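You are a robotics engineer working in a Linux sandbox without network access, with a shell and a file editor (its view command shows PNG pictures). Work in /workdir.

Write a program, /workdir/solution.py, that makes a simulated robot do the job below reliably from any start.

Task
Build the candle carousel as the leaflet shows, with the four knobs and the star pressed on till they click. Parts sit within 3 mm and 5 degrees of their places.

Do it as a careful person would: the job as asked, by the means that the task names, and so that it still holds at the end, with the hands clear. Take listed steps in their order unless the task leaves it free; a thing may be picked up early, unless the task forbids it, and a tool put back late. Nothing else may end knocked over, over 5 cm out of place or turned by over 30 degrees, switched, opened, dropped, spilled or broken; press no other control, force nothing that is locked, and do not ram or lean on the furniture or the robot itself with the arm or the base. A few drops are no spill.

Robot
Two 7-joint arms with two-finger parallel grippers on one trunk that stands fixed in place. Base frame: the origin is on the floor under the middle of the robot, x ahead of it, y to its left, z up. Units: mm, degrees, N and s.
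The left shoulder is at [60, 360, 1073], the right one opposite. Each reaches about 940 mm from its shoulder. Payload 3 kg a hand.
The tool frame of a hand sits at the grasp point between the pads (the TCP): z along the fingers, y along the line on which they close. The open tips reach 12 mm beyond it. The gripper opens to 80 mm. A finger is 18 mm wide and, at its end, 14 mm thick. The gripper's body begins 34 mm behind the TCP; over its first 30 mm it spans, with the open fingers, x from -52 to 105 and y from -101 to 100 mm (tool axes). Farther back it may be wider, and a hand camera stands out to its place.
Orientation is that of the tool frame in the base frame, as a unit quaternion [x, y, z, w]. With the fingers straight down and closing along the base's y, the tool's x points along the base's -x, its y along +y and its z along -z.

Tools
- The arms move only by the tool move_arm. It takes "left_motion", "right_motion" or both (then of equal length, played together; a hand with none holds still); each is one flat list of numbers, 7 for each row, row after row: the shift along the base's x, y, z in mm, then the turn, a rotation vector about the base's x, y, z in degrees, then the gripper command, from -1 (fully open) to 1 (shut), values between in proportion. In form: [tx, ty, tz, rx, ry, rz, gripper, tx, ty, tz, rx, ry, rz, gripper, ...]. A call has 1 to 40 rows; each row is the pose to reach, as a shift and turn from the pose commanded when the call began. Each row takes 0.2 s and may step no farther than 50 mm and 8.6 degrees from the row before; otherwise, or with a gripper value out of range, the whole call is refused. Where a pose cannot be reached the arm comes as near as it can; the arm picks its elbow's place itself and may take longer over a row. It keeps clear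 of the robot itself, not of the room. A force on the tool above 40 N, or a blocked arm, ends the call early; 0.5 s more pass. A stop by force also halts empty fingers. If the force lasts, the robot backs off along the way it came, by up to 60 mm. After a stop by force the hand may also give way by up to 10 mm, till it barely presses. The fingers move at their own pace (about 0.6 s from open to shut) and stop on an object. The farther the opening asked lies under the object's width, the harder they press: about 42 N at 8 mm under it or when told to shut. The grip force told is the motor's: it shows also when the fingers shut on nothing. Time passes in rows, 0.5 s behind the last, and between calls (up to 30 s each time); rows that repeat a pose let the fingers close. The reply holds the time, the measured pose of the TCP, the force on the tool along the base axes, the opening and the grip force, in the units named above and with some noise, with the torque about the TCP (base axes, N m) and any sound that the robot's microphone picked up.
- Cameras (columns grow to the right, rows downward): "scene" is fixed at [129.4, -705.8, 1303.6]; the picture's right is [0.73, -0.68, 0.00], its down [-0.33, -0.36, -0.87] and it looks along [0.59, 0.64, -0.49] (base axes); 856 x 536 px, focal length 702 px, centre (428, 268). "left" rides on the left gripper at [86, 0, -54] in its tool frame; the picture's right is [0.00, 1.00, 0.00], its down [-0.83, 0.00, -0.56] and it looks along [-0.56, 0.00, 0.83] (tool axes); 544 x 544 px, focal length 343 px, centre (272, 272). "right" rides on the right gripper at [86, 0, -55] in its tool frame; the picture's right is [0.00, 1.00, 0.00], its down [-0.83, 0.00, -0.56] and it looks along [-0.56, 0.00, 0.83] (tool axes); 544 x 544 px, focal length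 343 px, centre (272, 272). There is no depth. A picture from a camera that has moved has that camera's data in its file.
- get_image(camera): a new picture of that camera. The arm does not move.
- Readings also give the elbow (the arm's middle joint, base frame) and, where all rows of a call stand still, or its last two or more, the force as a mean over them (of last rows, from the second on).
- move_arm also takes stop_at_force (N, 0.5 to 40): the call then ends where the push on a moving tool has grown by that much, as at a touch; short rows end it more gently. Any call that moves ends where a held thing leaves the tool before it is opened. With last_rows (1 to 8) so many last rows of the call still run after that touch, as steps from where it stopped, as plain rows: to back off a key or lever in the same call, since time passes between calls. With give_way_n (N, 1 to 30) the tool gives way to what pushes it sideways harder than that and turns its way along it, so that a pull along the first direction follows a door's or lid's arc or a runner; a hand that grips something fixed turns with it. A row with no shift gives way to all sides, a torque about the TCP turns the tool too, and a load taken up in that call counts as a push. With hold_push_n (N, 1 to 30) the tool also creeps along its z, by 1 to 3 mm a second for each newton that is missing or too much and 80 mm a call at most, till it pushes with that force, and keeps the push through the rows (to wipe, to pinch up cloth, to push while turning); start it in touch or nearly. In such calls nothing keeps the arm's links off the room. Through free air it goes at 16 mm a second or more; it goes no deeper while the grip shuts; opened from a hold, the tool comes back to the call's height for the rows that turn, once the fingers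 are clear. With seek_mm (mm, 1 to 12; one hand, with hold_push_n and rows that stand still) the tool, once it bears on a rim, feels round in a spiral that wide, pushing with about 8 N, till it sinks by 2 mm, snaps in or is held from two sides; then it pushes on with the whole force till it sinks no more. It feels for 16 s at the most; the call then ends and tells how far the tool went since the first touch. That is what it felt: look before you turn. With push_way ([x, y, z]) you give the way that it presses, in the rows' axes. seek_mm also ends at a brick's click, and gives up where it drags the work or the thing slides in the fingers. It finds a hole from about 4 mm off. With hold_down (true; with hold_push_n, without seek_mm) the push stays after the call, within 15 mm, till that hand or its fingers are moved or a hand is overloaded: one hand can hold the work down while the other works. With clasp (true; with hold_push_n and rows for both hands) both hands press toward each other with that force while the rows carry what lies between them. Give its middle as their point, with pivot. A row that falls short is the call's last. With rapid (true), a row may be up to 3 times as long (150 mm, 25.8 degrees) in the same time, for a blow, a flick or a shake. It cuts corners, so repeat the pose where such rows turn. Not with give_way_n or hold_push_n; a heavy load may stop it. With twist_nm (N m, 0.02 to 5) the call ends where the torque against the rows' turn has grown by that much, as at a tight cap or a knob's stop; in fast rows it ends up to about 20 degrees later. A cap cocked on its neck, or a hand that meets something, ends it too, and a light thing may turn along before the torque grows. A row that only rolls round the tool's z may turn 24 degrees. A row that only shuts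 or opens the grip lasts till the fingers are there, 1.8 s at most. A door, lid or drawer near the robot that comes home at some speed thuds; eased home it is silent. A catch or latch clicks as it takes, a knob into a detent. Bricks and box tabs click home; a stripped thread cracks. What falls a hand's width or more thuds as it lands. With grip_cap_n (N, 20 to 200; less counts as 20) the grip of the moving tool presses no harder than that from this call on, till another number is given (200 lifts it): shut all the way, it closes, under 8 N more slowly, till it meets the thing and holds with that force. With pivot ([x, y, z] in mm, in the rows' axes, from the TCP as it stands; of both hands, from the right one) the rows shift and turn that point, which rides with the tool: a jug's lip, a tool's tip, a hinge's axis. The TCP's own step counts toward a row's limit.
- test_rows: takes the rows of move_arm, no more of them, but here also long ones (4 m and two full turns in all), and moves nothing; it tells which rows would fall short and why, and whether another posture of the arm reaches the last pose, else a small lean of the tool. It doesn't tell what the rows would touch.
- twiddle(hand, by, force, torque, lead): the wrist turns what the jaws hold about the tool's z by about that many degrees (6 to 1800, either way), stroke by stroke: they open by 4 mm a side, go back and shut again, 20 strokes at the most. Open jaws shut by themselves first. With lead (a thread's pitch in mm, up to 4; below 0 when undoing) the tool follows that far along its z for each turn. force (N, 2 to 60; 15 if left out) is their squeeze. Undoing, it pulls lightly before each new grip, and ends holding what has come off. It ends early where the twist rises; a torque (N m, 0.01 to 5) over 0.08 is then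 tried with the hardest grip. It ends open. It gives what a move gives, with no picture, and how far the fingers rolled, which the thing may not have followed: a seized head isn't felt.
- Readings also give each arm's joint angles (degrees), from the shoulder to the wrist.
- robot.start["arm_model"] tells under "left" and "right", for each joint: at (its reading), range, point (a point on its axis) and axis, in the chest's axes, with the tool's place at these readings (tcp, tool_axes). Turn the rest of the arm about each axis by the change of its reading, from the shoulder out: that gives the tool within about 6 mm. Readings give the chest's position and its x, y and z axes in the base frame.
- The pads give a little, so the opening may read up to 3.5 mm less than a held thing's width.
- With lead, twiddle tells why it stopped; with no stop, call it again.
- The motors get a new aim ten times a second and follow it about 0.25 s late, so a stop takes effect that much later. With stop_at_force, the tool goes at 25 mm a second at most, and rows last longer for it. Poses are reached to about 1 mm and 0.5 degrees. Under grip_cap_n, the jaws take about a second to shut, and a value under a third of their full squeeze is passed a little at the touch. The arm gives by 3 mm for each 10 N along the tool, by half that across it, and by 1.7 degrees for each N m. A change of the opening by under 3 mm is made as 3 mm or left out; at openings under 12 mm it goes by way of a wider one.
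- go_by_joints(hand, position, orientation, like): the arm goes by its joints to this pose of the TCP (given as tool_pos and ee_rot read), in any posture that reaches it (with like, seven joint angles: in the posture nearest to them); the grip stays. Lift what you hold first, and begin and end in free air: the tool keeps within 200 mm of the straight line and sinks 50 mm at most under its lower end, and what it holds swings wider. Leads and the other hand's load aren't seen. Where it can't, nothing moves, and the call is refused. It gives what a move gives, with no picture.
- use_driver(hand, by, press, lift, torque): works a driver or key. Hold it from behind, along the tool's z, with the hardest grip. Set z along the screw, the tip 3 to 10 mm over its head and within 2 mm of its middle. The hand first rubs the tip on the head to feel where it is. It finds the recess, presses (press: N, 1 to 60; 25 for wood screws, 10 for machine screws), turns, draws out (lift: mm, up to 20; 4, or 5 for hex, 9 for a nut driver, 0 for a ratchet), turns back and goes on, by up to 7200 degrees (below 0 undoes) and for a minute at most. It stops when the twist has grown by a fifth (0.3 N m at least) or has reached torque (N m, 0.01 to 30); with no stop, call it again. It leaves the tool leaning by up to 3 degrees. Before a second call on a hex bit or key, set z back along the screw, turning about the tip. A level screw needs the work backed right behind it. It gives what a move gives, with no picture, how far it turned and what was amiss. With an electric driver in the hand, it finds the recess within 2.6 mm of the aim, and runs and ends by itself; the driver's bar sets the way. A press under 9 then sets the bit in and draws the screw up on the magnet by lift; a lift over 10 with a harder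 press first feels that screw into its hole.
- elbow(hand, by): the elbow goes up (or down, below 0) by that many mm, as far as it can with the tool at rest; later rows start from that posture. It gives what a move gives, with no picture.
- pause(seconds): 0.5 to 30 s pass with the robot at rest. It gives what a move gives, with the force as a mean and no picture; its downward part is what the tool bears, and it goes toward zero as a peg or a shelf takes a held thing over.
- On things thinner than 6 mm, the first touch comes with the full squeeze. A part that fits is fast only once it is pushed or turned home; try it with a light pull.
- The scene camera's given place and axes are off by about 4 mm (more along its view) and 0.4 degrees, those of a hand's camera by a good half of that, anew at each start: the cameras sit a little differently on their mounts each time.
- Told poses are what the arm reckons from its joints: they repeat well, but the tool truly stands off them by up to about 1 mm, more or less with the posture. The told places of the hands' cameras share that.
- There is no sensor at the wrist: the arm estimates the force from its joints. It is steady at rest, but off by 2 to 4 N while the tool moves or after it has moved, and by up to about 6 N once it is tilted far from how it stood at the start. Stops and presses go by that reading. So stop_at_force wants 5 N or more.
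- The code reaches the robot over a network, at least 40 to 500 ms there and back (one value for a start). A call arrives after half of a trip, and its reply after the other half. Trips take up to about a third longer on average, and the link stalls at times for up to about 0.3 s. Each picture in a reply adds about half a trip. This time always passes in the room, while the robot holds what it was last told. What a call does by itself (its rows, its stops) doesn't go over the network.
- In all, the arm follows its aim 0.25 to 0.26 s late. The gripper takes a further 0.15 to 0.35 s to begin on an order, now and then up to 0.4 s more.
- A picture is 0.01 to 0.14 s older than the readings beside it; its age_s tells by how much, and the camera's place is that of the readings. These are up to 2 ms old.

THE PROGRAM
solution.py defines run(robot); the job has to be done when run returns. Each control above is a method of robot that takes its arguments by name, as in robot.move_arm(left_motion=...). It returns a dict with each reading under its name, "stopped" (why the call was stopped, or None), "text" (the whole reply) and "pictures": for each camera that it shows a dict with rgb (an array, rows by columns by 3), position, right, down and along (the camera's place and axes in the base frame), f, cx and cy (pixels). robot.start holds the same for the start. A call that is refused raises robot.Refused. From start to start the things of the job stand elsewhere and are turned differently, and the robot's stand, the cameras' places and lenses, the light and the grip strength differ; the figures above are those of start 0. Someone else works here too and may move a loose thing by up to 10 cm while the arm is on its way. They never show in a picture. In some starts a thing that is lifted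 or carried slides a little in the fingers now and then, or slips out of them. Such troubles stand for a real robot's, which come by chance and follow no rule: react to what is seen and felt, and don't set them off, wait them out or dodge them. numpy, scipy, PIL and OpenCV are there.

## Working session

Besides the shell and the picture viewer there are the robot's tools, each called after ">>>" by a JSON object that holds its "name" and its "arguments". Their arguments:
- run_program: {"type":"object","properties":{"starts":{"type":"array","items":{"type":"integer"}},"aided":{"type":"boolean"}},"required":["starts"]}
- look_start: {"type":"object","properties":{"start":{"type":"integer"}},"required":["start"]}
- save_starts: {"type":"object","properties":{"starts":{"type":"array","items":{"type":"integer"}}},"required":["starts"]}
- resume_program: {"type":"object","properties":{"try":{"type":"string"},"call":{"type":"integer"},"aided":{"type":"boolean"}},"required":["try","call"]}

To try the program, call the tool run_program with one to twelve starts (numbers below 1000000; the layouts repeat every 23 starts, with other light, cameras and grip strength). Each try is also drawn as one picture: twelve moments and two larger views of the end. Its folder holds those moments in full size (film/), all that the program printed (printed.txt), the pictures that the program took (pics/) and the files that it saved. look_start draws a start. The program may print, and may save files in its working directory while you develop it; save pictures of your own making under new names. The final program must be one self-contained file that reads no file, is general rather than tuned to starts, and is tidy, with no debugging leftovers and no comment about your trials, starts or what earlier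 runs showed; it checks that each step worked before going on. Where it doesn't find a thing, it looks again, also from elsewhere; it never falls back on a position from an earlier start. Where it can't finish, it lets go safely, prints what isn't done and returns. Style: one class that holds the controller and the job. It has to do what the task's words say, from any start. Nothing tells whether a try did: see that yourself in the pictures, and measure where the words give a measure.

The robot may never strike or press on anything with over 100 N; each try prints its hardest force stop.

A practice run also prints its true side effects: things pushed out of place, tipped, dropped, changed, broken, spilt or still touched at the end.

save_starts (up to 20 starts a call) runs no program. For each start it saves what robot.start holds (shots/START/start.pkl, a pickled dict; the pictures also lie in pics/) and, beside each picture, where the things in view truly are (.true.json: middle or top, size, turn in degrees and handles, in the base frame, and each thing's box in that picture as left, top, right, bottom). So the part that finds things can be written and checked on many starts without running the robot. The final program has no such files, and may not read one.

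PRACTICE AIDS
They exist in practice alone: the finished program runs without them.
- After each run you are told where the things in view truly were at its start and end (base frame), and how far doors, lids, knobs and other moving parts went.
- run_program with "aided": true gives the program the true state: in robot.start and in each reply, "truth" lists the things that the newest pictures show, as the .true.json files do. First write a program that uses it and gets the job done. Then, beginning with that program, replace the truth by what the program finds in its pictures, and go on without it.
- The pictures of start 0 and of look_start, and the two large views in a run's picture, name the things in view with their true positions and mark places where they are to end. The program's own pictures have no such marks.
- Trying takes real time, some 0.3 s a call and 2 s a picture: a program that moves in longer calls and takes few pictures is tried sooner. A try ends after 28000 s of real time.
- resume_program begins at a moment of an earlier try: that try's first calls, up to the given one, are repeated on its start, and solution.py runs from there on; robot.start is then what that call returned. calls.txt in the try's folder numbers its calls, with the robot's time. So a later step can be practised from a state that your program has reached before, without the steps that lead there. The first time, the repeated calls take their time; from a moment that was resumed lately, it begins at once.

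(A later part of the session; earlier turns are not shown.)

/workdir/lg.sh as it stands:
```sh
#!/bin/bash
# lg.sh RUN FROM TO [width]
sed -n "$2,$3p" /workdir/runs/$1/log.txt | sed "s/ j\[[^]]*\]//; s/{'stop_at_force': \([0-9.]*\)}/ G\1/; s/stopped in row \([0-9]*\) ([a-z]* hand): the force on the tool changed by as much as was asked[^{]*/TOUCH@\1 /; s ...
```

```bash
cd /workdir && ./lg.sh 037_start65 740 1000 220
```

```text
 > seat_part right [902]
  > insert right [902]
  #294 740s r n25 d(-245.4 297.3 44.4) -> [589.2, 182.8, 922.1] F[-0.5, 0.6, -0.5] w16.8  
  #295 741s r n3 d(-0.0 -0.1 -12.7) G7.0 -> [589.3, 183.0, 909.4] F[0.5, 0.1, -2.2] w16.8  
    view 83 (589.6 183.1 909.5 | t161.9 az15 yaw-164.4)
     fit measure_held 0.67/918 (589.5 182.9 801.0 | t0.3 az-176 yaw15.6) d[-0.4  0.   4. ]
   < measure_held True
    > follow_base .  [911]
     fit follow_base 0.58/2058 (641.5 132.3 738.4 | t0.0 az-71 yaw-89.1) d[ 0.7 -0.3 -1.6]
    < follow_base True
   < measure_seat (590.8 181.6 760.0 | t0.0 az0 yaw-89.1)
  #297 744s r n5 d(2.2 -1.1 -19.9) G7.0 -> [591.6, 181.8, 890.1] F[-0.3, -1.0, -1.6] w16.8  
  #298 749s r n21 d(-0.1 0.1 -25.6) G7.0 -> [591.6, 181.6, 867.1] F[-0.5, -1.5, 4.4] w16.8  
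   > push right 13  [922]
  #299 751s r n20 d(0.0 0.0 -23.0) G8.6 -> [591.8, 182.1, 867.1] F[0.1, -0.5, -0.7] w16.8 TOUCH@6 
  #300 752s r n3 d(0.0 0.0 0.0) -> [591.8, 181.5, 867.0] F[-0.9, -1.5, -1.2] w33.6  
  < let_go (592.1 182.2 758.6 | t0.6 az-157 yaw16.1)
  #301 754s r n5 d(0.0 0.0 45.0) -> [591.1, 181.5, 911.7] F[0.5, 0.5, -1.3] w33.6  
    view 84 (591.3 181.6 911.7 | t162.3 az15 yaw-163.9)
  > follow_base .  [931]
     fit follow_base 0.50/2398 (641.2 132.1 738.3 | t0.0 az-68 yaw-89.3) d[ 0.9 -0.4 -1.7]
  < follow_base True
  > check_seat pillar(590.6 181.5 760.0 | t0.0 az0 yaw15.9) .  [932]
   > stands_at pillar(590.6 181.5 760.0 | t0.0 az0 yaw15.9) .  [932]
     fit stands_at 0.63/785 (589.5 180.7 759.6 | t0.3 az-167 yaw15.9) d[-1.1 -0.8 -4.4]
   < stands_at -1.757065193409744
  < check_seat True
STATE call 302
> advance pillar  [932]
 > inspect pillar(832.5 -60.5 751.6 | t0.4 az51 yaw-0.0)  [932]
  #303 759s r n19 d(216.1 -248.6 -36.7) -> [807.3, -67.3, 875.5] F[0.4, -1.7, 0.7] w80.1  
    view 85 (807.5 -67.4 875.5 | t155.9 az15 yaw-164.8)
  #305 763s r n14 d(12.2 -15.8 -0.5) -> [819.3, -82.5, 874.8] F[0.3, -1.3, -1.4] w80.1  
    view 86 (819.6 -82.5 874.7 | t156.3 az60 yaw-120.4)
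   = pillar(834.1 -60.3 748.8 | t0.3 az34 yaw-0.0)
 < plan_for move[0.7 arm1 seat3 open34 pick(834.6 -59.9 856.3 | t162.3 az15 yaw-165.0) put(591.9 81.5 867.5 | t162.0 az31 yaw-149.3)]
 > pick pillar(834.1 -60.3 748.8 | t0.3 az34 yaw-0.0) [938]
  #307 768s r n14 d(15.3 22.6 1.5) -> [835.3, -60.0, 876.8] F[-0.3, -0.8, -2.3] w34.3  
    view 87 (835.5 -60.1 876.8 | t162.5 az15 yaw-164.7)
  #309 771s r n12 d(-0.6 -0.1 -20.5) G6 -> [834.3, -60.4, 856.2] F[-0.9, -0.4, -0.8] w34.3  
  #310 773s r n3 d(0.0 0.0 0.0) -> [834.4, -60.5, 856.1] F[-0.7, -0.5, -0.2] w16.8  
     fit pick 0.68/922 (833.9 -60.4 748.8 | t0.2 az29 yaw0.0) d[-0.2 -0.2 -0. ]
  #311 774s r n6 d(0.0 0.0 22.0) -> [834.3, -60.7, 878.0] F[0.2, -1.4, -1.4] w16.8  
 > seat_part right [947]
  > insert right [947]
  #312 778s r n16 d(-242.4 142.2 53.3) -> [592.0, 82.1, 930.8] F[0.0, -0.2, -2.3] w16.8  
  #313 780s r n5 d(-0.1 -0.6 -21.5) G7.0 -> [592.1, 81.8, 909.9] F[2.1, -0.2, 0.0] w16.8  
    view 88 (592.4 81.9 909.9 | t162.3 az30 yaw-149.2)
     fit measure_held 0.71/926 (591.7 81.9 803.0 | t0.3 az-45 yaw30.8) d[-0.5  0.8  0.3]
   < measure_held True
    > follow_base .  [956]
     fit follow_base 0.55/2425 (640.8 133.3 738.5 | t0.0 az-78 yaw-89.3) d[ 0.5  0.3 -1.5]
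    < follow_base True
   < measure_seat (591.5 82.7 760.0 | t0.0 az0 yaw-89.3)
  #315 783s r n5 d(-0.3 1.2 -21.9) G7.0 -> [591.2, 82.4, 887.4] F[-0.6, 0.2, -0.2] w16.8  
  #316 788s r n21 d(0.6 0.6 -24.4) G7.0 -> [592.0, 83.3, 866.3] F[-1.6, -1.7, 4.4] w16.8  
   > push right 13  [969]
  #317 790s r n20 d(0.0 0.0 -23.0) G8.6 -> [592.8, 83.7, 866.3] F[-0.4, -0.1, -0.2] w16.8 TOUCH@6 
  #318 791s r n3 d(0.0 0.0 0.0) -> [592.6, 83.1, 866.1] F[1.0, -0.6, -1.6] w33.6  
  < let_go (592.7 83.8 759.3 | t0.3 az-120 yaw30.8)
  #319 793s r n5 d(0.0 0.0 45.0) -> [591.7, 83.3, 911.1] F[0.6, -0.4, 0.1] w33.6  
    view 89 (591.9 83.3 910.8 | t162.4 az28 yaw-148.9)
  > follow_base .  [983]
     fit follow_base 0.50/2530 (640.2 134.5 738.4 | t0.0 az-20 yaw-90.8) d[ 0.6  0.2 -1.6]
  < follow_base True
  > check_seat pillar(589.5 85.2 760.0 | t0.0 az0 yaw29.4) .  [984]
   > stands_at pillar(589.5 85.2 760.0 | t0.0 az0 yaw29.4) .  [984]
     fit stands_at 0.42/799 (587.5 84.4 760.7 | t3.1 az-94 yaw29.3) d[-2.  -0.8  0.7]
   < stands_at 0.6647600060733794
  < check_seat True
STATE call 320
> advance brace  [984]
 > inspect brace(863.6 -275.2 748.8 | t0.3 az-22 yaw17.5)  [984]
  #321 798s r n21 d(258.9 -355.0 -90.7) -> [851.2, -271.9, 820.5] F[-0.4, -0.2, -1.8] w79.8  
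    view 90 (851.4 -271.9 820.0 | t168.1 az-16 yaw164.9)
  #323 802s r n15 d(2.9 -12.9 -0.1) -> [853.9, -284.6, 820.0] F[-0.3, 0.2, -1.0] w79.8  
    view 91 (854.1 -284.4 819.9 | t168.2 az44 yaw-135.2)
   = brace(863.3 -275.8 746.4 | t0.1 az146 yaw17.6)
 < plan_for move[9.8 arm1 seatNone open31 pick(903.3 -263.1 763.4 | t149.9 az17 yaw-162.4) put(868.0 -375.0 756.9 | t150.0 az0 yaw180.0)]
 > pick brace(863.3 -275.8 746.4 | t0.1 az146 yaw17.6) [991]
  #325 808s r n12 d(49.4 21.5 -36.6) -> [903.6, -263.3, 783.7] F[-0.1, -1.3, -0.2] w30.4  
    view 92 (903.5 -263.3 783.5 | t150.0 az17 yaw-162.7)
  #327 812s r n12 d(-0.1 -0.4 -20.3) G6 -> [903.3, -263.7, 763.7] F[-1.1, 0.8, -1.9] w30.4  
  #328 813s r n3 d(0.0 0.0 0.0) -> [903.3, -263.5, 763.8] F[0.8, 0.5, -1.9] w15.0  
     fit pick 0.38/2085 (861.2 -277.0 747.1 | t1.1 az24 yaw17.4) d[-2.  -1.2  0.7]
  #329 815s r n6 d(0.0 0.0 22.0) -> [903.0, -263.5, 785.5] F[-0.1, -0.7, -0.7] w15.0  
 > set_down right (826.0 -375.0 740.0 | t0.0 az0 yaw0.0)  [1001]
  #330 818s r n9 d(-35.0 -111.5 7.7) -> [868.3, -374.8, 793.0] F[1.0, 0.0, -0.3] w15.0  
    view 93 (868.4 -374.9 792.9 | t150.1 az0 yaw179.4)
     fit measure_held 0.00/0 (823.7 -374.5 779.7 | t12.1 az-2 yaw-0.4) d[0. 0. 0.]
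  < measure_held False
  #332 823s r n15 d(-0.3 -0.2 -36.7) G6.0 -> [868.2, -375.3, 759.1] F[-1.6, -1.7, 3.9] w15.0  
  #333 825s r n3 d(0.0 0.0 0.0) -> [868.1, -375.3, 759.1] F[-0.4, -1.4, -0.1] w31.1  
  < let_go (826.1 -375.4 742.0 | t0.4 az-13 yaw0.1)
  #334 826s r n5 d(0.0 0.0 40.0) -> [867.9, -375.6, 796.4] F[-0.5, -1.4, -1.8] w31.1  
STATE call 334
> advance brace  [1017]
 > inspect brace(826.1 -375.4 742.0 | t0.0 az-13 yaw0.1)  [1017]
  #335 831s r n18 d(-41.8 0.2 18.6) -> [825.9, -375.1, 814.8] F[0.0, 0.9, -1.4] w80.1  
    view 94 (826.4 -375.3 814.9 | t179.6 az-98 yaw-119.9)
  #337 835s r n16 d(0.2 -0.3 0.2) -> [826.2, -375.0, 815.2] F[0.6, -0.6, -1.2] w80.1  
    view 95 (826.7 -375.2 815.3 | t179.9 az149 yaw164.9)
   = brace(826.3 -375.2 743.3 | t3.2 az-89 yaw0.1)
 < plan_for move[1.9 arm1 seat0 open31 pick(826.2 -333.9 755.6 | t176.8 az91 yaw-89.9) put(610.9 164.6 879.0 | t180.0 az134 yaw-45.8)]
 > pick brace(826.3 -375.2 743.3 | t3.2 az-89 yaw0.1) [1026]
  #339 840s r n16 d(0.0 38.4 -34.3) -> [826.8, -337.1, 780.6] F[-1.0, -0.4, -1.3] w31.5  
  #340 842s r n4 d(-0.6 3.2 -5.0) -> [825.6, -333.7, 776.1] F[0.8, -0.6, -2.2] w31.5  
    view 96 (826.1 -333.8 775.9 | t177.1 az89 yaw-90.3)
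  #342 845s r n12 d(1.3 -0.2 -20.5) G6 -> [826.7, -334.2, 755.6] F[-0.8, -1.5, -1.1] w31.5  
  #343 847s r n3 d(0.0 0.0 0.0) -> [826.7, -334.2, 755.6] F[-0.5, -1.5, -1.0] w15.0  
     fit pick 0.70/2431 (826.9 -375.7 743.0 | t3.6 az-83 yaw0.2) d[ 0.7 -0.5 -0.3]
  #344 849s r n6 d(0.0 0.0 22.0) -> [827.0, -333.6, 777.5] F[0.3, -0.8, -1.9] w15.0  
 > seat_part right [1041]
  > insert right [1041]
  #345 854s r n26 d(-216.1 498.2 189.5) -> [610.9, 164.2, 966.8] F[-1.0, -0.1, 0.1] w15.0  
  #346 855s r n1 d(-0.0 0.4 0.2) G7.0 -> [610.8, 164.1, 966.6] F[-0.2, -0.3, 0.3] w15.0  
    view 97 (611.3 164.4 967.1 | t179.7 az-47 yaw-45.8)
     fit measure_held 0.59/2200 (641.3 133.5 958.2 | t3.1 az131 yaw134.0) d[-0.2  0.1  1.9]
   < measure_held True
    > follow_base .  [1052]
     fit follow_base 0.50/1681 (639.4 133.8 738.1 | t0.0 az92 yaw-91.0) d[ 0.1  0.2 -1.9]
    < follow_base True
     fit measure_seat 0.14/1094 (639.1 134.5 739.5 | t0.9 az-58 yaw-89.6) d[-0.3  0.6 -0.5]
   < measure_seat (639.4 133.8 869.0 | t0.0 az0 yaw-46.0)
  #348 859s r n5 d(-1.2 0.4 -20.0) G7.0 -> [609.6, 165.0, 947.1] F[0.4, 1.7, -1.8] w15.0  
  #349 868s r n40 d(-0.0 -0.5 -70.2) G7.0 -> [610.1, 164.1, 881.8] F[0.2, 0.1, -1.0] w15.7 TOUCH@40 
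   > push right 13  [1084]
  #350 870s r n20 d(0.0 0.0 -23.0) G13 -> [610.0, 164.7, 880.5] F[1.2, 0.9, -0.5] w15.7 TOUCH@10 
  #351 872s r n3 d(0.0 0.0 0.0) -> [609.9, 164.6, 880.3] F[0.6, -0.1, -0.8] w30.8  
  < let_go (639.9 134.2 869.7 | t0.2 az-85 yaw134.3)
  #352 874s r n5 d(0.0 0.0 45.0) -> [609.9, 164.3, 924.9] F[-0.9, 0.3, -0.9] w30.8  
    view 98 (610.3 164.4 925.1 | t177.4 az127 yaw-45.6)
  > follow_base .  [1101]
     fit follow_base 0.30/1945 (639.9 133.7 737.9 | t0.0 az-7 yaw-91.0) d[ 0.2  0.  -2.1]
  < follow_base True
  > check_seat brace(639.9 133.7 869.0 | t0.0 az0 yaw134.2) .  [1101]
   > stands_at brace(639.9 133.7 869.0 | t0.0 az0 yaw134.2) .  [1101]
     fit stands_at 0.66/2301 (640.5 133.2 872.3 | t11.2 az48 yaw134.3) d[ 0.6 -0.4 -0.7]
  #354 879s r n18 d(-116.3 -446.8 96.7) -> [493.2, -282.4, 1021.9] F[-0.3, 1.1, -0.4] w30.8  
  #355 881s r n9 d(-43.2 -167.6 28.1) -> [450.2, -449.8, 1050.1] F[1.1, 0.2, -1.6] w30.8  
  #356 886s l n18 d(189.5 -316.5 -108.5) -> [639.5, 134.0, 942.4] F[0.0, -0.6, -0.2] w80.1  
    view 99 (639.6 133.5 942.5 | t179.9 az-155 yaw179.9)
  #358 890s l n15 d(0.4 -0.3 -0.4) -> [640.3, 133.8, 941.9] F[0.1, -0.2, 0.2] w80.1  
  #359 892s l n1 d(0.0 0.0 0.0){'hand': 'left', 'by': 300} -> [640.2, 132.9, 941.8] F[-0.5, -0.1, -0.4] w80.1  {'left hand out of reach, approached as far as the arm can': 'row 1'}
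    view 100 (640.5 132.9 941.8 | t179.7 az-74 yaw105.0)
   > stands_at brace(639.9 133.7 869.0 | t0.0 az0 yaw134.2) .  [1118]
     fit stands_at 0.69/4063 (640.0 133.2 872.6 | t11.2 az52 yaw134.0) d[ 0.2 -0.5 -0.4]
  < check_seat False
!! seat_part: RuntimeError('the brace is not in its seat')
!! advance: RuntimeError('the brace is not in its seat')
> free_hands   [1119]
> take_stock   [1119]
  #361 897s l n18 d(-70.2 357.1 48.2) -> [569.8, 490.4, 989.9] F[-1.0, -1.3, -1.2] w80.1  
  #363 900s l n11 d(150.2 -0.4 0.1) -> [719.9, 490.0, 989.6] F[-1.0, 0.5, -0.9] w80.1  
  #365 903s l n12 d(0.1 -200.0 0.4) -> [720.4, 289.9, 990.5] F[-0.4, 0.9, 0.3] w80.1  
  #367 906s l n11 d(-150.4 0.1 -0.5) -> [569.9, 290.2, 989.6] F[0.1, -0.7, -1.1] w80.1  
  #369 910s l n12 d(0.1 -200.2 0.4) -> [570.4, 89.9, 990.3] F[-0.6, -1.4, -0.5] w80.1  
  #371 912s l n10 d(149.6 0.1 -0.3) -> [719.6, 90.3, 990.0] F[-1.1, 0.1, 0.3] w80.1  
  #373 918s l n21 d(-269.6 359.7 60.0) -> [449.7, 449.5, 1050.2] F[0.1, -0.7, -1.8] w80.1  
  #374 921s r n10 d(119.9 20.0 -60.0) -> [570.5, -429.4, 990.3] F[-0.6, -1.5, -1.7] w80.1  
  #376 924s r n10 d(149.5 -0.6 -0.3) -> [720.0, -430.9, 989.5] F[-0.9, 0.1, -0.4] w80.1  
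  #378 927s r n12 d(0.0 200.9 0.5) -> [719.5, -229.2, 989.6] F[-0.3, 0.9, -1.2] w80.1  
  #380 930s r n10 d(-149.5 -0.8 0.4) -> [570.0, -230.6, 990.3] F[1.3, 1.4, -0.2] w80.1  
  #382 933s r n12 d(0.0 200.6 -0.3) -> [569.8, -29.8, 990.0] F[-0.8, -1.6, -1.4] w80.1  
  #384 936s r n11 d(150.2 -0.2 0.0) -> [720.2, -29.6, 990.2] F[-0.6, 0.1, -0.7] w80.1  
 > check_seat brace(639.5 132.7 869.9 | t0.0 az-40 yaw-46.1)  [1157]
  #386 946s r n22 d(-270.2 -420.4 59.8) -> [449.8, -450.3, 1049.7] F[-0.3, -0.5, -0.9] w80.1  
  #387 950s l n18 d(189.6 -317.1 -107.2) -> [639.6, 132.7, 943.1] F[-0.6, 0.0, -1.3] w80.1  
  #389 954s l n16 d(-0.1 -0.0 -0.2) -> [639.5, 132.8, 943.0] F[0.1, 0.5, -0.8] w80.1  
  > stands_at brace(639.5 132.7 869.9 | t0.0 az-40 yaw-46.1) .  [1169]
     fit stands_at 0.72/4264 (639.5 133.2 872.9 | t11.1 az52 yaw-46.0) d[ 0.   0.6 -5. ]
 < check_seat False
 > check_seat pillar(690.5 181.7 760.9 | t0.0 az-40 yaw-91.1)  [1170]
  #391 959s l n17 d(51.0 48.9 -53.1) -> [690.4, 180.9, 889.2] F[-1.0, 0.5, -0.6] w80.1  
  #393 964s l n18 d(0.1 0.8 0.7) -> [690.5, 182.3, 890.3] F[-1.1, 0.0, -1.3] w80.1  
  > stands_at pillar(690.5 181.7 760.9 | t0.0 az-40 yaw-91.1) .  [1177]
     fit stands_at 0.06/1556 (694.9 178.8 760.2 | t2.7 az123 yaw-91.2) d[ 4.5 -2.9 -0.8]
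 < check_seat False
 > check_seat pillar(688.5 81.7 760.9 | t0.0 az-40 yaw-91.1)  [1177]
  #395 967s l n11 d(-2.0 -100.6 -0.4) -> [688.6, 81.4, 889.5] F[-1.9, 0.4, -1.9] w80.1  
  #397 972s l n18 d(-0.1 0.3 0.4) -> [688.1, 82.0, 890.1] F[-1.2, 0.1, 0.3] w80.1  
  > stands_at pillar(688.5 81.7 760.9 | t0.0 az-40 yaw-91.1) .  [1184]
     fit stands_at 0.08/1667 (691.8 80.5 767.7 | t2.8 az166 yaw-91.2) d[ 3.3 -1.2  2.7]
 < check_seat False
  #399 1007s l n23 d(-148.1 468.0 99.9) -> [540.3, 549.7, 989.8] F[-0.9, -1.5, -0.7] w80.1  
  #401 1010s l n10 d(119.7 40.3 0.2) -> [660.4, 590.3, 990.1] F[-0.9, -0.3, -0.9] w80.1  
  #403 1014s l n13 d(39.6 -220.3 -0.1) -> [699.4, 369.7, 990.4] F[-0.7, 0.0, -1.6] w80.1  
  #405 1018s l n18 d(-139.4 -159.7 -0.4) -> [560.7, 210.4, 990.2] F[-1.0, -0.6, 0.0] w80.1  
  #407 1021s l n10 d(129.3 -30.4 -0.2) -> [689.8, 180.0, 989.8] F[-0.1, 0.0, -0.3] w80.1  
  #409 1024s l n12 d(-89.8 -170.0 0.2) -> [600.1, 9.9, 990.0] F[-0.7, 0.9, -1.4] w80.1  
  #411 1029s l n21 d(-150.1 440.1 60.0) -> [449.4, 450.3, 1050.1] F[-1.5, -0.7, -0.4] w80.1  
  #412 1032s r n10 d(90.2 -39.8 -60.1) -> [540.4, -490.0, 990.5] F[-0.2, 0.9, 0.1] w80.1  
  #414 1035s r n10 d(119.6 -40.0 -0.5) -> [660.0, -530.2, 989.3] F[-0.7, -0.6, 0.5] w80.1  
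  #416 1038s r n13 d(40.0 220.2 0.7) -> [700.1, -310.1, 989.8] F[-0.1, 0.5, -2.1] w80.1  
  #418 1043s r n18 d(-140.1 160.1 0.2) -> [559.6, -150.5, 990.2] F[-0.8, -0.4, -0.7] w80.1  
  #420 1046s r n10 d(130.4 30.5 -0.2) -> [690.0, -119.6, 989.7] F[-0.1, 0.1, -1.8] w80.1  
  #422 1049s r n12 d(-90.0 169.6 0.3) -> [600.5, 50.3, 990.3] F[0.3, -0.1, -0.5] w80.1  
 > check_seat brace(639.8 132.8 868.8 | t0.0 az-3 yaw-46.2)  [1274]
  #424 1060s r n23 d(-150.5 -500.3 59.7) -> [449.2, -450.0, 1050.1] F[0.4, 0.1, -0.5] w80.1  
  #425 1065s l n18 d(189.9 -317.2 -108.1) -> [639.4, 132.6, 941.9] F[-1.2, -0.5, -1.6] w80.1  
  #427 1069s l n16 d(0.4 0.2 -0.1) -> [640.1, 132.8, 941.5] F[-1.3, -0.7, -1.3] w80.1  
  > stands_at brace(639.8 132.8 868.8 | t0.0 az-3 yaw-46.2) .  [1285]
     fit stands_at 0.70/4269 (639.8 133.2 872.6 | t11.0 az52 yaw-46.0) d[-0.   0.5  3.8]
 < check_seat False
 > check_seat pillar(690.8 181.7 759.8 | t0.0 az-3 yaw-91.2)  [1286]
  #429 1074s l n17 d(50.8 48.9 -52.7) -> [690.7, 181.6, 888.6] F[-1.1, -0.4, -0.7] w80.1  
  #431 1078s l n18 d(0.2 0.1 0.2) -> [691.2, 181.9, 889.1] F[-1.7, 0.4, -1.4] w80.1  
  > stands_at pillar(690.8 181.7 759.8 | t0.0 az-3 yaw-91.2) .  [1292]
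     fit stands_at 0.06/1553 (695.4 178.6 759.6 | t3.1 az125 yaw-91.3) d[ 4.5 -3.1 -0.2]
 < check_seat False
 > check_seat pillar(688.7 81.7 759.8 | t0.0 az-3 yaw-91.2)  [1292]
  #433 1082s l n11 d(-2.5 -100.2 -0.3) -> [688.9, 82.1, 888.7] F[-1.4, -1.3, -0.2] w80.1  
  #435 1086s l n18 d(-0.2 -0.4 0.1) -> [688.6, 81.0, 888.6] F[-1.6, 0.2, -0.1] w80.1  
  > stands_at pillar(688.7 81.7 759.8 | t0.0 az-3 yaw-91.2) .  [1297]
     fit stands_at 0.08/1673 (691.4 77.8 767.5 | t3.5 az133 yaw-91.3) d[ 2.7 -3.9 -0.3]
 < check_seat False
 > check_seat tree(668.2 113.3 786.0 | t0.4 az169 yaw81.9)  [1298]
  #437 1092s l n22 d(-238.6 369.0 161.4) -> [449.6, 450.1, 1050.5] F[-0.5, 0.1, -0.2] w80.1  
  #438 1097s r n21 d(204.0 486.6 -152.3) -> [653.8, 36.2, 897.8] F[-1.0, -0.9, -1.5] w80.1  
  #439 1098s r n5 d(21.1 51.7 -25.4) -> [674.7, 88.3, 872.1] F[-0.8, -2.2, -1.7] w80.1  
  #441 1102s r n15 d(2.5 3.3 63.9) -> [677.4, 91.4, 937.1] F[-0.2, -0.1, -0.7] w80.1  
  #442 1106s r n14 d(1.7 2.8 -61.6) -> [679.2, 94.2, 874.9] F[-0.6, 0.3, 0.5] w80.1  
  > stands_at tree(668.2 113.3 786.0 | t0.4 az169 yaw81.9) .  [1309]
   > follow_turntable .  [1309]
     fit follow_turntable 0.37/4049 (639.8 134.5 780.5 | t0.7 az76 yaw84.9) d[-2.3  0.7  0.7]
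     fit stands_at 0.43/1020 (666.5 117.2 786.6 | t3.0 az-61 yaw84.8) d[-0.4  1.6 -4. ]
  < stands_at -0.048803151341758166
 < check_seat True
   stock base(639.8 132.8 739.8 | t0.0 az-3 yaw-91.2) seat 0
   stock spindle(639.8 132.8 759.8 | t0.0 az-3 yaw-61.1) seat 0
   stock turntable(639.8 134.5 780.5 | t0.7 az76 yaw84.9) seat 0
   stock tree(642.7 167.6 786.1 | t0.7 az76 yaw-79.2) seat 0
   stock tree(609.6 120.6 786.7 | t0.7 az76 yaw24.8) seat 1
   stock candle(721.8 131.0 760.8 | t0.0 az-3 yaw-46.4) seat 1
   stock candle(641.6 214.8 760.8 | t0.0 az-3 yaw-60.8) seat 2
   stock candle(638.0 50.8 760.8 | t0.0 az-3 yaw43.7) seat 0
```

```bash
cd /workdir && ./lg.sh 037_start65 640 745 200; ls runs/037_start65 runs/037_start65/states | head -60
```

```text
   < measure_held True
    > follow_base .  [813]
     fit follow_base 0.60/2032 (640.2 132.0 739.2 | t0.0 az-154 yaw-89.7) d[-0.2 -0.4 -0.8]
    < follow_base True
   < measure_seat (689.9 182.2 760.0 | t0.0 az0 yaw-89.7)
  #260 657s l n5 d(-1.2 -2.0 -22.0) G7.0 -> [689.6, 181.6, 887.2] F[-1.2, -0.1, 0.1] w16.8  
  #261 662s l n21 d(0.5 -0.3 -24.7) G7.0 -> [690.8, 180.7, 866.0] F[-0.2, 0.3, 0.6] w16.8 TOUCH@21 
   > push left 13  [824]
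  #262 664s l n20 d(0.0 0.0 -23.0) G12.4 -> [691.8, 180.7, 866.1] F[-0.1, 0.4, 0.9] w16.8 TOUCH@7 
  #263 666s l n3 d(0.0 0.0 0.0) -> [690.9, 180.8, 866.0] F[-0.4, 0.2, 0.3] w33.6  
  < let_go (691.0 181.8 759.6 | t0.3 az-23 yaw-74.2)
  #264 667s l n5 d(0.0 0.0 45.0) -> [690.6, 180.3, 910.5] F[-0.9, -0.8, 0.3] w33.6  
    view 74 (690.6 180.4 910.8 | t161.8 az-77 yaw106.0)
  > follow_base .  [833]
     fit follow_base 0.50/2348 (640.4 131.9 739.3 | t0.0 az-139 yaw-89.7) d[-0.2 -0.4 -0.7]
  < follow_base True
  > check_seat pillar(690.2 182.2 760.0 | t0.0 az0 yaw-74.3) .  [833]
   > stands_at pillar(690.2 182.2 760.0 | t0.0 az0 yaw-74.3) .  [833]
     fit stands_at 0.57/806 (689.5 183.0 760.4 | t0.1 az83 yaw-74.3) d[-0.6  0.8  0.4]
   < stands_at 0.42458533938508936
  < check_seat True
STATE call 265
> advance pillar  [833]
 < plan_for move[0.1 arm1 seat0 open34 pick(774.0 -114.6 856.7 | t170.1 az60 yaw-120.0) put(690.7 82.2 866.6 | t170.0 az75 yaw-104.7)]
 < plan_for move[0.4 arm1 seat0 open34 pick(833.7 -114.5 858.5 | t162.0 az45 yaw-135.0) put(690.7 82.2 867.5 | t162.0 az75 yaw-104.7)]
 < plan_for move[0.6 arm1 seat0 open34 pick(832.9 -60.0 859.1 | t162.3 az14 yaw-164.9) put(690.7 82.2 867.5 | t162.0 az75 yaw-104.7)]
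 > inspect pillar(773.9 -114.7 750.2 | t0.1 az74 yaw-0.0)  [835]
  #266 674s l n18 d(-240.6 269.7 139.5) -> [450.3, 450.4, 1050.5] F[-0.8, 0.6, -0.1] w33.6  
  #267 679s r n22 d(317.2 323.4 -171.9) -> [767.4, -125.9, 877.5] F[0.2, -0.8, -0.9] w80.1  
    view 75 (767.7 -126.2 877.7 | t168.2 az59 yaw-120.1)
  #269 683s r n15 d(6.6 11.3 1.7) -> [773.6, -115.1, 879.5] F[0.3, -1.0, 0.4] w80.1  
    view 76 (774.2 -115.5 879.5 | t179.9 az102 yaw-179.9)
   = pillar(774.2 -115.2 749.1 | t0.1 az-43 yaw0.0)
 < plan_for move[0.1 arm1 seat0 open34 pick(774.4 -115.3 855.7 | t170.1 az16 yaw-165.0) put(690.7 82.2 866.6 | t170.0 az75 yaw-104.7)]
 > pick pillar(774.2 -115.2 749.1 | t0.1 az-43 yaw0.0) [846]
  #271 686s r n9 d(0.8 -0.2 -3.8) -> [774.7, -115.4, 875.9] F[-0.8, -1.8, -2.0] w33.6  
    view 77 (775.1 -115.3 875.9 | t170.3 az15 yaw-165.1)
  #273 690s r n12 d(-0.4 0.3 -20.2) G6 -> [774.4, -115.2, 855.9] F[-0.2, -0.8, -1.3] w33.6  
  #274 691s r n3 d(0.0 0.0 0.0) -> [774.3, -115.2, 855.9] F[-0.4, -1.0, -1.3] w16.8  
     fit pick 0.58/877 (774.0 -115.1 749.1 | t0.1 az-29 yaw0.0) d[-0.2  0.1 -0. ]
  #275 693s r n6 d(0.0 0.0 22.0) -> [774.3, -115.1, 877.5] F[0.1, -0.9, -1.8] w16.8  
 > seat_part right [855]
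  > insert right [855]
  #276 697s r n16 d(-83.6 197.3 64.7) -> [690.3, 82.1, 942.7] F[1.1, 0.4, -1.5] w16.8  
  #277 699s r n8 d(0.4 0.1 -33.9) G7.0 -> [690.8, 82.3, 908.4] F[1.3, -0.6, -0.1] w16.8  
    view 78 (691.4 82.4 908.2 | t170.6 az75 yaw-104.8)
     fit measure_held 0.60/879 (690.3 80.3 801.0 | t1.4 az59 yaw75.2) d[-1.  -1.  -0.4]
   < measure_held True
    > follow_base .  [863]
     fit follow_base 0.56/2647 (639.9 133.2 738.4 | t0.0 az102 yaw-89.3) d[-0.2  0.8 -1.5]
    < follow_base True
   < measure_seat (690.5 83.8 760.0 | t0.0 az0 yaw-89.3)
  #279 702s r n5 d(-0.5 1.3 -20.1) G7.0 -> [690.4, 83.9, 888.4] F[-0.6, 0.0, -2.3] w16.8  
  #280 707s r n21 d(-0.1 -0.3 -25.1) G7.0 -> [690.6, 83.6, 866.0] F[-2.0, -1.2, 3.3] w16.8  
   > push right 13  [872]
  #281 709s r n20 d(0.0 0.0 -23.0) G9.7 -> [690.7, 84.0, 865.9] F[0.4, -0.4, -0.7] w16.8 TOUCH@7 
  #282 711s r n3 d(0.0 0.0 0.0) -> [690.4, 83.3, 865.9] F[0.2, -0.1, -1.1] w33.6  
  < let_go (691.3 84.5 758.6 | t0.3 az-143 yaw75.3)
  #283 713s r n5 d(0.0 0.0 45.0) -> [690.0, 83.3, 910.3] F[-0.5, -0.7, -0.9] w33.6  
    view 79 (690.4 83.5 910.2 | t169.1 az72 yaw-104.7)
  > follow_base .  [883]
     fit follow_base 0.50/3054 (639.7 133.3 738.5 | t0.0 az100 yaw-89.3) d[-0.1  0.8 -1.5]
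  < follow_base True
  > check_seat pillar(690.3 83.9 760.0 | t0.0 az0 yaw75.3) .  [883]
   > stands_at pillar(690.3 83.9 760.0 | t0.0 az0 yaw75.3) .  [883]
     fit stands_at 0.60/730 (690.2 83.2 758.2 | t0.2 az19 yaw75.3) d[-0.1 -0.6 -5.8]
   < stands_at -2.0281803033421966
  < check_seat True
STATE call 284
> advance pillar  [883]
 < plan_for move[0.4 arm1 seat2 open34 pick(833.7 -114.5 858.5 | t162.0 az45 yaw-135.0) put(589.2 182.7 867.5 | t162.0 az16 yaw-164.3)]
 < plan_for move[0.7 arm1 seat2 open34 pick(832.9 -60.0 859.1 | t162.3 az14 yaw-164.9) put(589.2 182.7 867.5 | t162.0 az16 yaw-164.3)]
 > inspect pillar(833.7 -114.5 751.0 | t0.0 az168 yaw-0.0)  [884]
  #285 718s r n14 d(132.0 -204.6 -26.0) -> [822.3, -121.4, 884.0] F[0.2, 0.2, -2.6] w79.8  
    view 80 (822.7 -121.0 884.2 | t168.3 az30 yaw-149.8)
  #287 722s r n14 d(4.6 -18.7 -9.6) -> [827.0, -139.7, 875.1] F[0.3, -1.5, -1.7] w79.8  
    view 81 (827.4 -140.3 875.0 | t155.5 az75 yaw-105.1)
   = pillar(834.5 -115.1 748.6 | t0.3 az36 yaw-0.0)
 < plan_for move[0.4 arm1 seat2 open34 pick(834.9 -114.8 856.1 | t162.3 az30 yaw-150.0) put(589.2 182.7 867.5 | t162.0 az16 yaw-164.3)]
 > pick pillar(834.5 -115.1 748.6 | t0.3 az36 yaw-0.0) [892]
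  #289 726s r n14 d(7.9 24.9 30.0) -> [835.2, -115.4, 905.2] F[-0.9, -1.1, -2.0] w33.9  
    view 82 (835.7 -115.3 905.0 | t162.4 az30 yaw-149.7)
  #291 731s r n17 d(-0.3 0.6 -49.1) G6 -> [835.0, -114.7, 855.9] F[-0.8, -2.0, -1.2] w33.9  
  #292 732s r n3 d(0.0 0.0 0.0) -> [835.0, -114.7, 856.0] F[-0.7, -2.0, -1.1] w16.8  
     fit pick 0.65/788 (834.1 -115.1 748.5 | t0.1 az-83 yaw0.0) d[-0.4 -0.1 -0.1]
  #293 734s r n6 d(0.0 0.0 22.0) -> [834.6, -114.6, 878.0] F[-0.4, -0.3, -2.4] w16.8  
 > seat_part right [902]
  > insert right [902]
  #294 740s r n25 d(-245.4 297.3 44.4) -> [589.2, 182.8, 922.1] F[-0.5, 0.6, -0.5] w16.8  
  #295 741s r n3 d(-0.0 -0.1 -12.7) G7.0 -> [589.3, 183.0, 909.4] F[0.5, 0.1, -2.2] w16.8  
    view 83 (589.6 183.1 909.5 | t161.9 az15 yaw-164.4)
runs/037_start65:
__pycache__
calls.txt
film.png
lib_used.py
log.txt
printed.txt
solution.py
states

runs/037_start65/states:
101.pkl
1019.pkl
1141.pkl
122.pkl
143.pkl
163.pkl
181.pkl
202.pkl
221.pkl
244.pkl
265.pkl
284.pkl
302.pkl
320.pkl
334.pkl
443.pkl
460.pkl
58.pkl
585.pkl
694.pkl
708.pkl
80.pkl
841.pkl
866.pkl
```

```bash
cd /workdir && cat src/g_job.py | sed -n 1,360p
```

```text
# ---------------------------------------------------------------- the controller and the job

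SEARCH_ORDER = ("turntable", "fan", "brace", "spindle", "pillar", "candle", "tree", "star", "knob")
SURVEYS = ([(570, 460, 0), (720, 460, -15), (720, 260, 0), (570, 260, 0), (570, 60, 10), (720, 60, 0)],
           [(540, 520, -35), (660, 560, -60), (700, 340, -50), (560, 180, 40), (690, 150, 50), (600, -20, 30)])
SEEN, SURE = 0.28, 0.45
REST_JOINTS = [0, -25, 0, 147, 0, 58, 0]


def among(thing, things):
    return any(thing is other for other in things)


class Carousel:
    """Finds the parts and puts them together with both arms."""

    def __init__(self, robot):
        self.robot, self.reading = robot, robot.start
        self.hands = [self.make_hand("left", 1), self.make_hand("right", -1)]
        self.shoulders = [hand.shoulder for hand in self.hands]
        self.things, self.holders, self.doubted, self.tried = [], [], [], []
        self.ground = Record(floor=np.full(MAP_SIZE[::-1], TABLE, np.float32), leaflet=None)
        self.base_in_reach, self.unchecked, self.snapped, self.early_moves, self.misses = False, [], False, 0, 0

    def make_hand(self, name, side):
        start = self.robot.start
        hand = Record(name=name, side=side, opening=80.0, held=None, mount=None, balance=None,
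                      rest=pose((450, 450 * side, 1050)) @ DOWN,
                      shoulder=np.add(start["chest position"], start["arm_model"][name]["point"][0]))
        hand.camera_offset = start["pictures"][name]["position"] - (self.tool(hand) @ CAMERA)[:3, 3]
        return hand

    # ------------------------------------------------------------ what stands where

    def all_of(self, kind):
        return [thing for thing in self.things if thing.kind == kind]

    def base(self):
        if not self.all_of("base"):
            raise RuntimeError("the base cannot be found")
        return self.all_of("base")[0]

    def seated(self, kind):
        return [thing for thing in self.all_of(kind) if thing.seat is not None]

    def placed(self, *without):
        return [(PARTS[thing.kind].shape, thing.pose) for thing in self.things if not among(thing, without)]

    def heights(self, *without):
        return height_map(self.ground.floor, self.placed(*without) + self.holders)

    def footing(self):
        """The heights on which a loose part may come to rest."""
        return height_map(self.ground.floor, [(PARTS[thing.kind].shape, thing.pose) for thing in self.assembly()])

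    def seat_pose(self, kind, seat):
        return (self.seated("turntable")[0] if kind == "tree" else self.base()).pose @ PARTS[kind].seats[seat]

    def free_seats(self, kind):
        taken = [thing.seat for thing in self.seated(kind)]
        return [seat for seat in range(len(PARTS[kind].seats)) if seat not in taken]

    def carry_along(self, things, change):
        for thing in things:
            thing.pose = change @ thing.pose

    def assembly(self):
        return [thing for thing in self.things if thing.seat is not None]

    def forget(self, thing):
        self.things = [other for other in self.things if other is not thing]

    def foreseen(self, kind, base_pose):
        """The job as it will stand when the turn of a kind of part has come."""
        later, earlier = copy(self), list(PARTS)[:list(PARTS).index(kind)]
        later.things = [Record(kind="base", pose=base_pose, seat=0)]
        later.things += [thing for thing in self.things if thing.kind not in earlier]
        for name in earlier[1:]:
            later.things += [Record(kind=name, pose=later.seat_pose(name, seat), seat=seat) for seat in later.free_seats(name)]
        return later

    def doubt(self, thing, why):
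        """Gives up a step because of a part, which then has to be found anew."""
        self.doubted.append(thing)
        raise RuntimeError(f"the {thing.kind} {why}")

    # ------------------------------------------------------------ moving

    def tool(self, hand):
        return pose(self.reading[hand.name + "_tool_pos"], Rotation.from_quat(self.reading[hand.name + "_ee_rot"]).as_matrix())

    def width(self, hand):
        return self.reading[hand.name + "_grip_width"]

    def off(self, hand, goal):
        return length(self.tool(hand)[:3, 3] - goal[:3, 3])

    def listen(self, reply):
        self.snapped |= any(sound in reply.get("heard", "") for sound in ("snap", "click"))

    def follow(self, hand, tools, **guard):
        """Plays tool poses as rows. Tells whether it got through them without being stopped."""
        while tools:
            start, rows = self.tool(hand), []
            tools = between(start, tools[0], 45, 7.5) + tools[1:]
            for tool in tools[:40]:
                turn = turn_of(tool[:3, :3] @ start[:3, :3].T)
                if length(turn) > 100:
                    break
                rows += [*(tool[:3, 3] - start[:3, 3]), *turn, 1 - hand.opening / 40]
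            self.reading = self.robot.move_arm(**{hand.name + "_motion": [float(value) for value in rows]}, **guard)
            self.listen(self.reading)
            if hand.held and self.width(hand) < 0.8:
                kind, hand.held = hand.held.kind, None
                raise RuntimeError(f"the {kind} slipped out of the hand")
            if self.reading["stopped"]:
                return False
            tools = tools[len(rows) // 7:]
        return True

    def slide(self, hand, goal, step=20.0, **guard):
        return self.follow(hand, between(self.tool(hand), goal, step, step / 3) + [goal], **guard)

    def feel_to(self, hand, goal, slow_from=12.0, force=7.0):
        """Goes to a pose, slowly at the end, and stops at a touch. Tells whether it touched nothing."""
        way = between(self.tool(hand), goal, 1.25, 1.0)
        quick = max(len(way) - int(slow_from / 1.25), 0)
        return self.follow(hand, way[3:quick:4] + way[quick:] + [goal], stop_at_force=force)

    def rise(self, hand, height, step=12.0):
        self.slide(hand, shifted(self.tool(hand), height * UP), step)

    def set_opening(self, hand, opening):
        hand.opening = opening
        self.follow(hand, [self.tool(hand)] * 3)

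    def bulk(self, hand):
        """Points on the hand and on what it holds, in the tool frame, with room for that to slide down."""
        points = hand_points(int(max(hand.opening, self.width(hand))))
        if not hand.held:
            return points
        skin = apply(hand.held.pose, PARTS[hand.held.kind].shape.skin)
        return np.vstack([points, skin, skin + (0, 0, 16)])

    def elbow_swing(self, hand):
        return abs(self.reading[hand.name + "_joint angles"][2])

    def transit(self, hand, goal):
        """Goes over everything to where the way down to a pose begins. Tells whether the arm got there."""
        way = route(hand.shoulder, self.heights(), self.tool(hand), goal, self.bulk(hand))
        if not self.follow(hand, way + way[-1:]):
            raise RuntimeError(f"the {hand.name} arm was stopped on its way")
        return self.off(hand, way[-1]) < 4 and length(turn_of(inverse(way[-1]) @ self.tool(hand))) < 3

    def park(self, hand):
        """Takes a hand out of the way, in a plain posture: over many moves an arm wanders to where its joints run out."""
        there = self.off(hand, hand.rest) < 20 or self.transit(hand, hand.rest)
        if not there or self.elbow_swing(hand) > 20:
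            self.reading = self.robot.go_by_joints(hand=hand.name, position=hand.rest[:3, 3].tolist(),
                                                   orientation=[0, 1, 0, 0], like=REST_JOINTS)

    def travel(self, hand, goal):
        """A transit for which the other hand first makes room. If it falls short, it is made anew from rest."""
        self.park(self.hands[1] if hand is self.hands[0] else self.hands[0])
        if not self.transit(hand, goal):
            self.park(hand)
            if not self.transit(hand, goal):
                raise RuntimeError(f"the {hand.name} arm did not reach its pose")
        if self.elbow_swing(hand) > 40:
            self.reading = self.robot.elbow(hand=hand.name, by=300)

    # ------------------------------------------------------------ looking

    def picture(self, hand):
        reply = self.robot.get_image(camera=hand.name)
        self.listen(reply)
        return reply["pictures"][hand.name]

    def view_of(self, hand, picture):
        tool = shifted(told_pose(picture), -hand.camera_offset) @ inverse(CAMERA)
        view = make_view(picture, tool @ hand.mount, tool, self.width(hand))
        if hand.balance:
            add_colours(view, hand.balance)
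        return view

    def look(self, hand):
        return self.view_of(hand, self.picture(hand))

    def survey(self, stations):
        """Views of the whole table. The first ones also give each camera's mount and colour cast."""
        views = []
        for hand in self.hands:
            hand.opening, pictures = 80.0, []
            for x, y, azimuth in stations:
                self.travel(hand, pose((x, hand.side * y + 30, 990)) @ hand_turn(hand.side * azimuth, 0))
                pictures.append(self.picture(hand))
            if hand.mount is None:
                hand.mount = camera_mount(pictures)
                hand.balance = colour_balance([self.view_of(hand, picture) for picture in pictures])
            views += [self.view_of(hand, picture) for picture in pictures]
        return views

    def take_stock(self):
        """Checks the parts that are known and finds the others, with a second round of views if some are missing."""
        views, known = [], [thing for thing in self.things if thing.seat is None and not among(thing, self.doubted)]
        for stations in SURVEYS:
            views += self.survey(stations)
            self.ground, self.things = read_table(views, self.ground), self.assembly()
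            self.find_base(views)
            self.things += known
            exposed = () if self.seated("brace") else ("tree", "candle", "pillar")
            for thing in [thing for thing in self.things if thing.seat is None or thing.kind in exposed]:
                if not self.still_there(thing, views):
                    self.forget(thing)
                    self.unchecked += [thing] * (thing.seat is not None)
            for thing in self.unchecked:
                if thing.seat in self.free_seats(thing.kind):
                    thing.pose = self.seat_pose(thing.kind, thing.seat)
                    self.check_seat(thing)
            for kind in SEARCH_ORDER:
                self.add_found(kind, views)
            if all(len(self.all_of(kind)) >= len(PARTS[kind].seats) for kind in PARTS):
                break
        if not self.holders:
            self.holders = [(PARTS[thing.kind].holder, pose(thing.pose[:3, 3])) for thing in self.things
                            if PARTS[thing.kind].holder and thing.seat is None and thing.pose[2, 2] > 0.9]

    def still_there(self, thing, views):
        """Whether the views show a part where it was, or hide that place."""
        middle = apply(thing.pose, PARTS[thing.kind].shape.middle)
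        result = measure(thing.kind, thing.pose, best_views(views, middle, 4), beside(self.placed(thing), middle))
        return result.share > 0.22 or result.seen < 60

    def find_base(self, views):
        """Finds the base, and with it whatever has been put on it."""
        starts = [where for _, where in search("base", (0,), views, (), *SEARCH_BOX, 2)]
        last, load, results = self.base().pose if self.things else np.eye(4), self.placed()[1:], []
        for start in starts + [last] * bool(self.things):
            start = max(start @ turns_about(4), key=lambda turned: turned[:3, 0] @ last[:3, 0])
            others = [(shape, start @ inverse(last) @ where) for shape, where in load]
            results.append(measure("base", start, best_views(views, start[:3, 3], 4), others))
        best = max(results, key=lambda result: result.score, default=None)
        if best and best.share > 0.22:
            self.things = self.things or [Record(kind="base", pose=last, seat=0)]
            self.carry_along(self.things, best.pose @ inverse(last))

    def add_found(self, kind, views):
        """Parts that come in holders are looked for upright first."""
        this = PARTS[kind]
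        for tilts in dict.fromkeys([(0,) if this.holder else this.tilts, this.tilts]):
            lacking = len(this.seats) - len(self.all_of(kind))
            if lacking > 0:
                found = find(kind, tilts, views, self.placed(), self.ground, self.footing(), lacking)
                found.sort(key=lambda result: sum(length((result.pose - thing.pose)[:3, 3]) < 20 for thing in self.doubted)
                           - result.trust)
                self.things += [Record(kind=kind, pose=result.pose, seat=None) for result in found[:lacking]]

    def look_at(self, point):
        """Two close views of a point, by the hand that gets them best."""
        top, views = self.heights(), []
        options = [(outlooks(hand.shoulder, top, point), hand) for hand in self.hands]
        best, hand = min(options, key=lambda option: option[0].cost)
        hand.opening = 80.0
        for tool in sorted(best.tools, key=lambda tool: self.off(hand, tool)):
            self.travel(hand, tool)
            views.append(self.look(hand))
        return views

    def search_carousel(self, kind):
        """Looks all round the carousel for a part that has fallen onto it and may lie askew there."""
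        place, views = self.base().pose[:3, 3], []
        for arm, azimuth in ((0, -20), (0, -110), (1, 70), (1, 160)):
            self.hands[arm].opening = 80.0
            self.travel(self.hands[arm], pose(place + 110 * UP) @ hand_turn(azimuth, 0) @ pose((60, 0, -165)))
            views.append(self.look(self.hands[arm]))
        found = find_fallen(kind, views, self.placed(), self.ground, self.footing(), place)
        self.things += [Record(kind=kind, pose=result.pose, seat=None) for result in found[:1]]

    def inspect(self, thing):
        """Measures a loose part from close by. Where the views leave doubt, they are searched around its place."""
        kind, this, floor = thing.kind, PARTS[thing.kind], self.footing()
        for _ in range(3):
            middle = apply(thing.pose, this.shape.middle)
            views, others = self.look_at(middle), self.placed(thing)
            result = measure_closely(kind, thing.pose, views, others, floor)
            if result.share < SURE and thing.seat is None:
                box = box_around(middle, 110 if result.share < SEEN else 35)
                found = [measure_closely(kind, option.pose, views, others, floor) for option
                         in find(kind, this.tilts, views, others, self.ground, floor, 1, box)[:1] if option.trust > 0.9]
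                result = max([result] + found, key=lambda option: option.share)
            if result.share < SEEN:
                break
            where = rested(kind, result.pose, floor) if this.topples else result.pose
            self.carry_along(self.assembly() if kind == "base" else [thing], where @ inverse(thing.pose))
            if length(apply(where, this.shape.middle) - middle) < 30:
                return
        self.doubt(thing, "is not where it was")

    def measure_held(self, hand, view, bumped=False):
        """Corrects where the held part sits between the pads, and tells whether it was seen there. One view shows
        a swing poorly, so only a much better fit counts as one, unless the part has bumped into something."""
        held, this = hand.held, PARTS[hand.held.kind]
        across, results = view.tool[:3, 1], []
        steady = (0.8, 0.3, 2.5, 0.3, 1.5) if held.move.style.lying else (0.3, 0.3, 2.5, 0.3, 0.4)
        for slid, swung in product((0, 5, 10, 15, 21), (0, -12, 12, -24, 24)):
            start = shifted(view.tool @ pose(turn=(0, swung, 0)) @ held.pose, -slid * UP)
            axes = np.column_stack([unit(np.cross(across, start[:3, 2])), across, start[:3, 2]])
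            slack = (*((1.5, 0.3, 2.5, 0.5, 4) if swung else steady), 3 if this.period else 0.01)
            result = fit(this.shape, start, [view], slack, (), (7, 4, 2, 1.0), apply(inverse(start), view.tool[:3, 3]), axes)
            handicap = 0.05 * bool(slid) + (0.08 if bumped else 0.18) * bool(swung)
            results.append((result.score - handicap * result.seen, result))
        result = max(results, key=lambda pair: pair[0])[1]
        if result.share > SEEN:
            held.pose = inverse(view.tool) @ result.pose
            view.blockers.append((this.shape, result.pose))
        return result.share > SEEN

    def follow_base(self, view):
        """Follows the base, and all that is on it, if a view shows it shifted a little."""
        base, shape, others = self.base(), PARTS["base"].shape, self.placed(self.base())
        rough = max((fit(shape, level(base.pose, yaw), [view], (5, 5, 0.02, 0.01, 0.01, 5), others, (reach, 5, 2.5))
                     for yaw, reach in ((0, 5), (0, 16), (-5, 12), (5, 12))), key=lambda option: option.score)
        result = fit(shape, rough.pose, [view], (3, 3, 3, 0.01, 0.01, 2), others, (6, 3, 1.8, 1.0))
        if result.share > SEEN:
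            self.carry_along(self.assembly(), level(result.pose) @ inverse(base.pose))
        return result.share > SEEN or result.seen < 300

    def shift_of(self, group, frame, views):
        """Whether views show a group of seated parts, and how it is shifted and turned about the spindle."""
        spins = group[0].kind in ("turntable", "fan")
        shape = make_shape(*[moved(piece, inverse(frame) @ thing.pose)
                             for thing in group for piece in PARTS[thing.kind].shape.pieces])
        result = max((fit(shape, frame @ standing((0, 0, 0), yaw), views, (0.8, 0.8, 0.5, 0.5, 0.5, 6 if spins else 0.7),
                          self.placed(*group), pivot=(0, 0, 0)) for yaw in (range(-27, 28, 9) if spins else (0,))),
                     key=lambda option: option.score)
        return result.share > SEEN, result.pose @ inverse(frame) if result.share > SEEN else np.eye(4)

    def follow_turntable(self, views):
        group = self.seated("turntable") + self.seated("tree")
        self.carry_along(group, self.shift_of(group, group[0].pose, views)[1])

    def measure_seat(self, kind, seat, view):
        """The seat's pose as its host shows it. A flat view does not tell how far off the host is."""
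        base_seen, host_seen, shift = self.follow_base(view), False, np.eye(4)
        if kind == "tree":
            self.follow_turntable([view])
        hosts, expected = self.seated(PARTS[kind].host), self.seat_pose(kind, seat)
        if hosts[0].kind not in ("base", "turntable"):
            host_seen, shift = self.shift_of(hosts, hosts[0].pose if len(hosts) == 1 else self.base().pose, [view])
        if not (base_seen or host_seen):
            raise RuntimeError("the base is not where it was")
        seen, sight = shift @ expected, unit(expected[:3, 3] - view.pose[:3, 3])
        return seen if sight[2] < -0.5 else shifted(seen, sight * (sight @ (expected - seen)[:3, 3]))

    def stands_at(self, thing, views):
        """How far above its seat the views show a part, or None if it is not there. Its turn is taken from them."""
        if thing.kind == "tree":
            self.follow_turntable(views)
```

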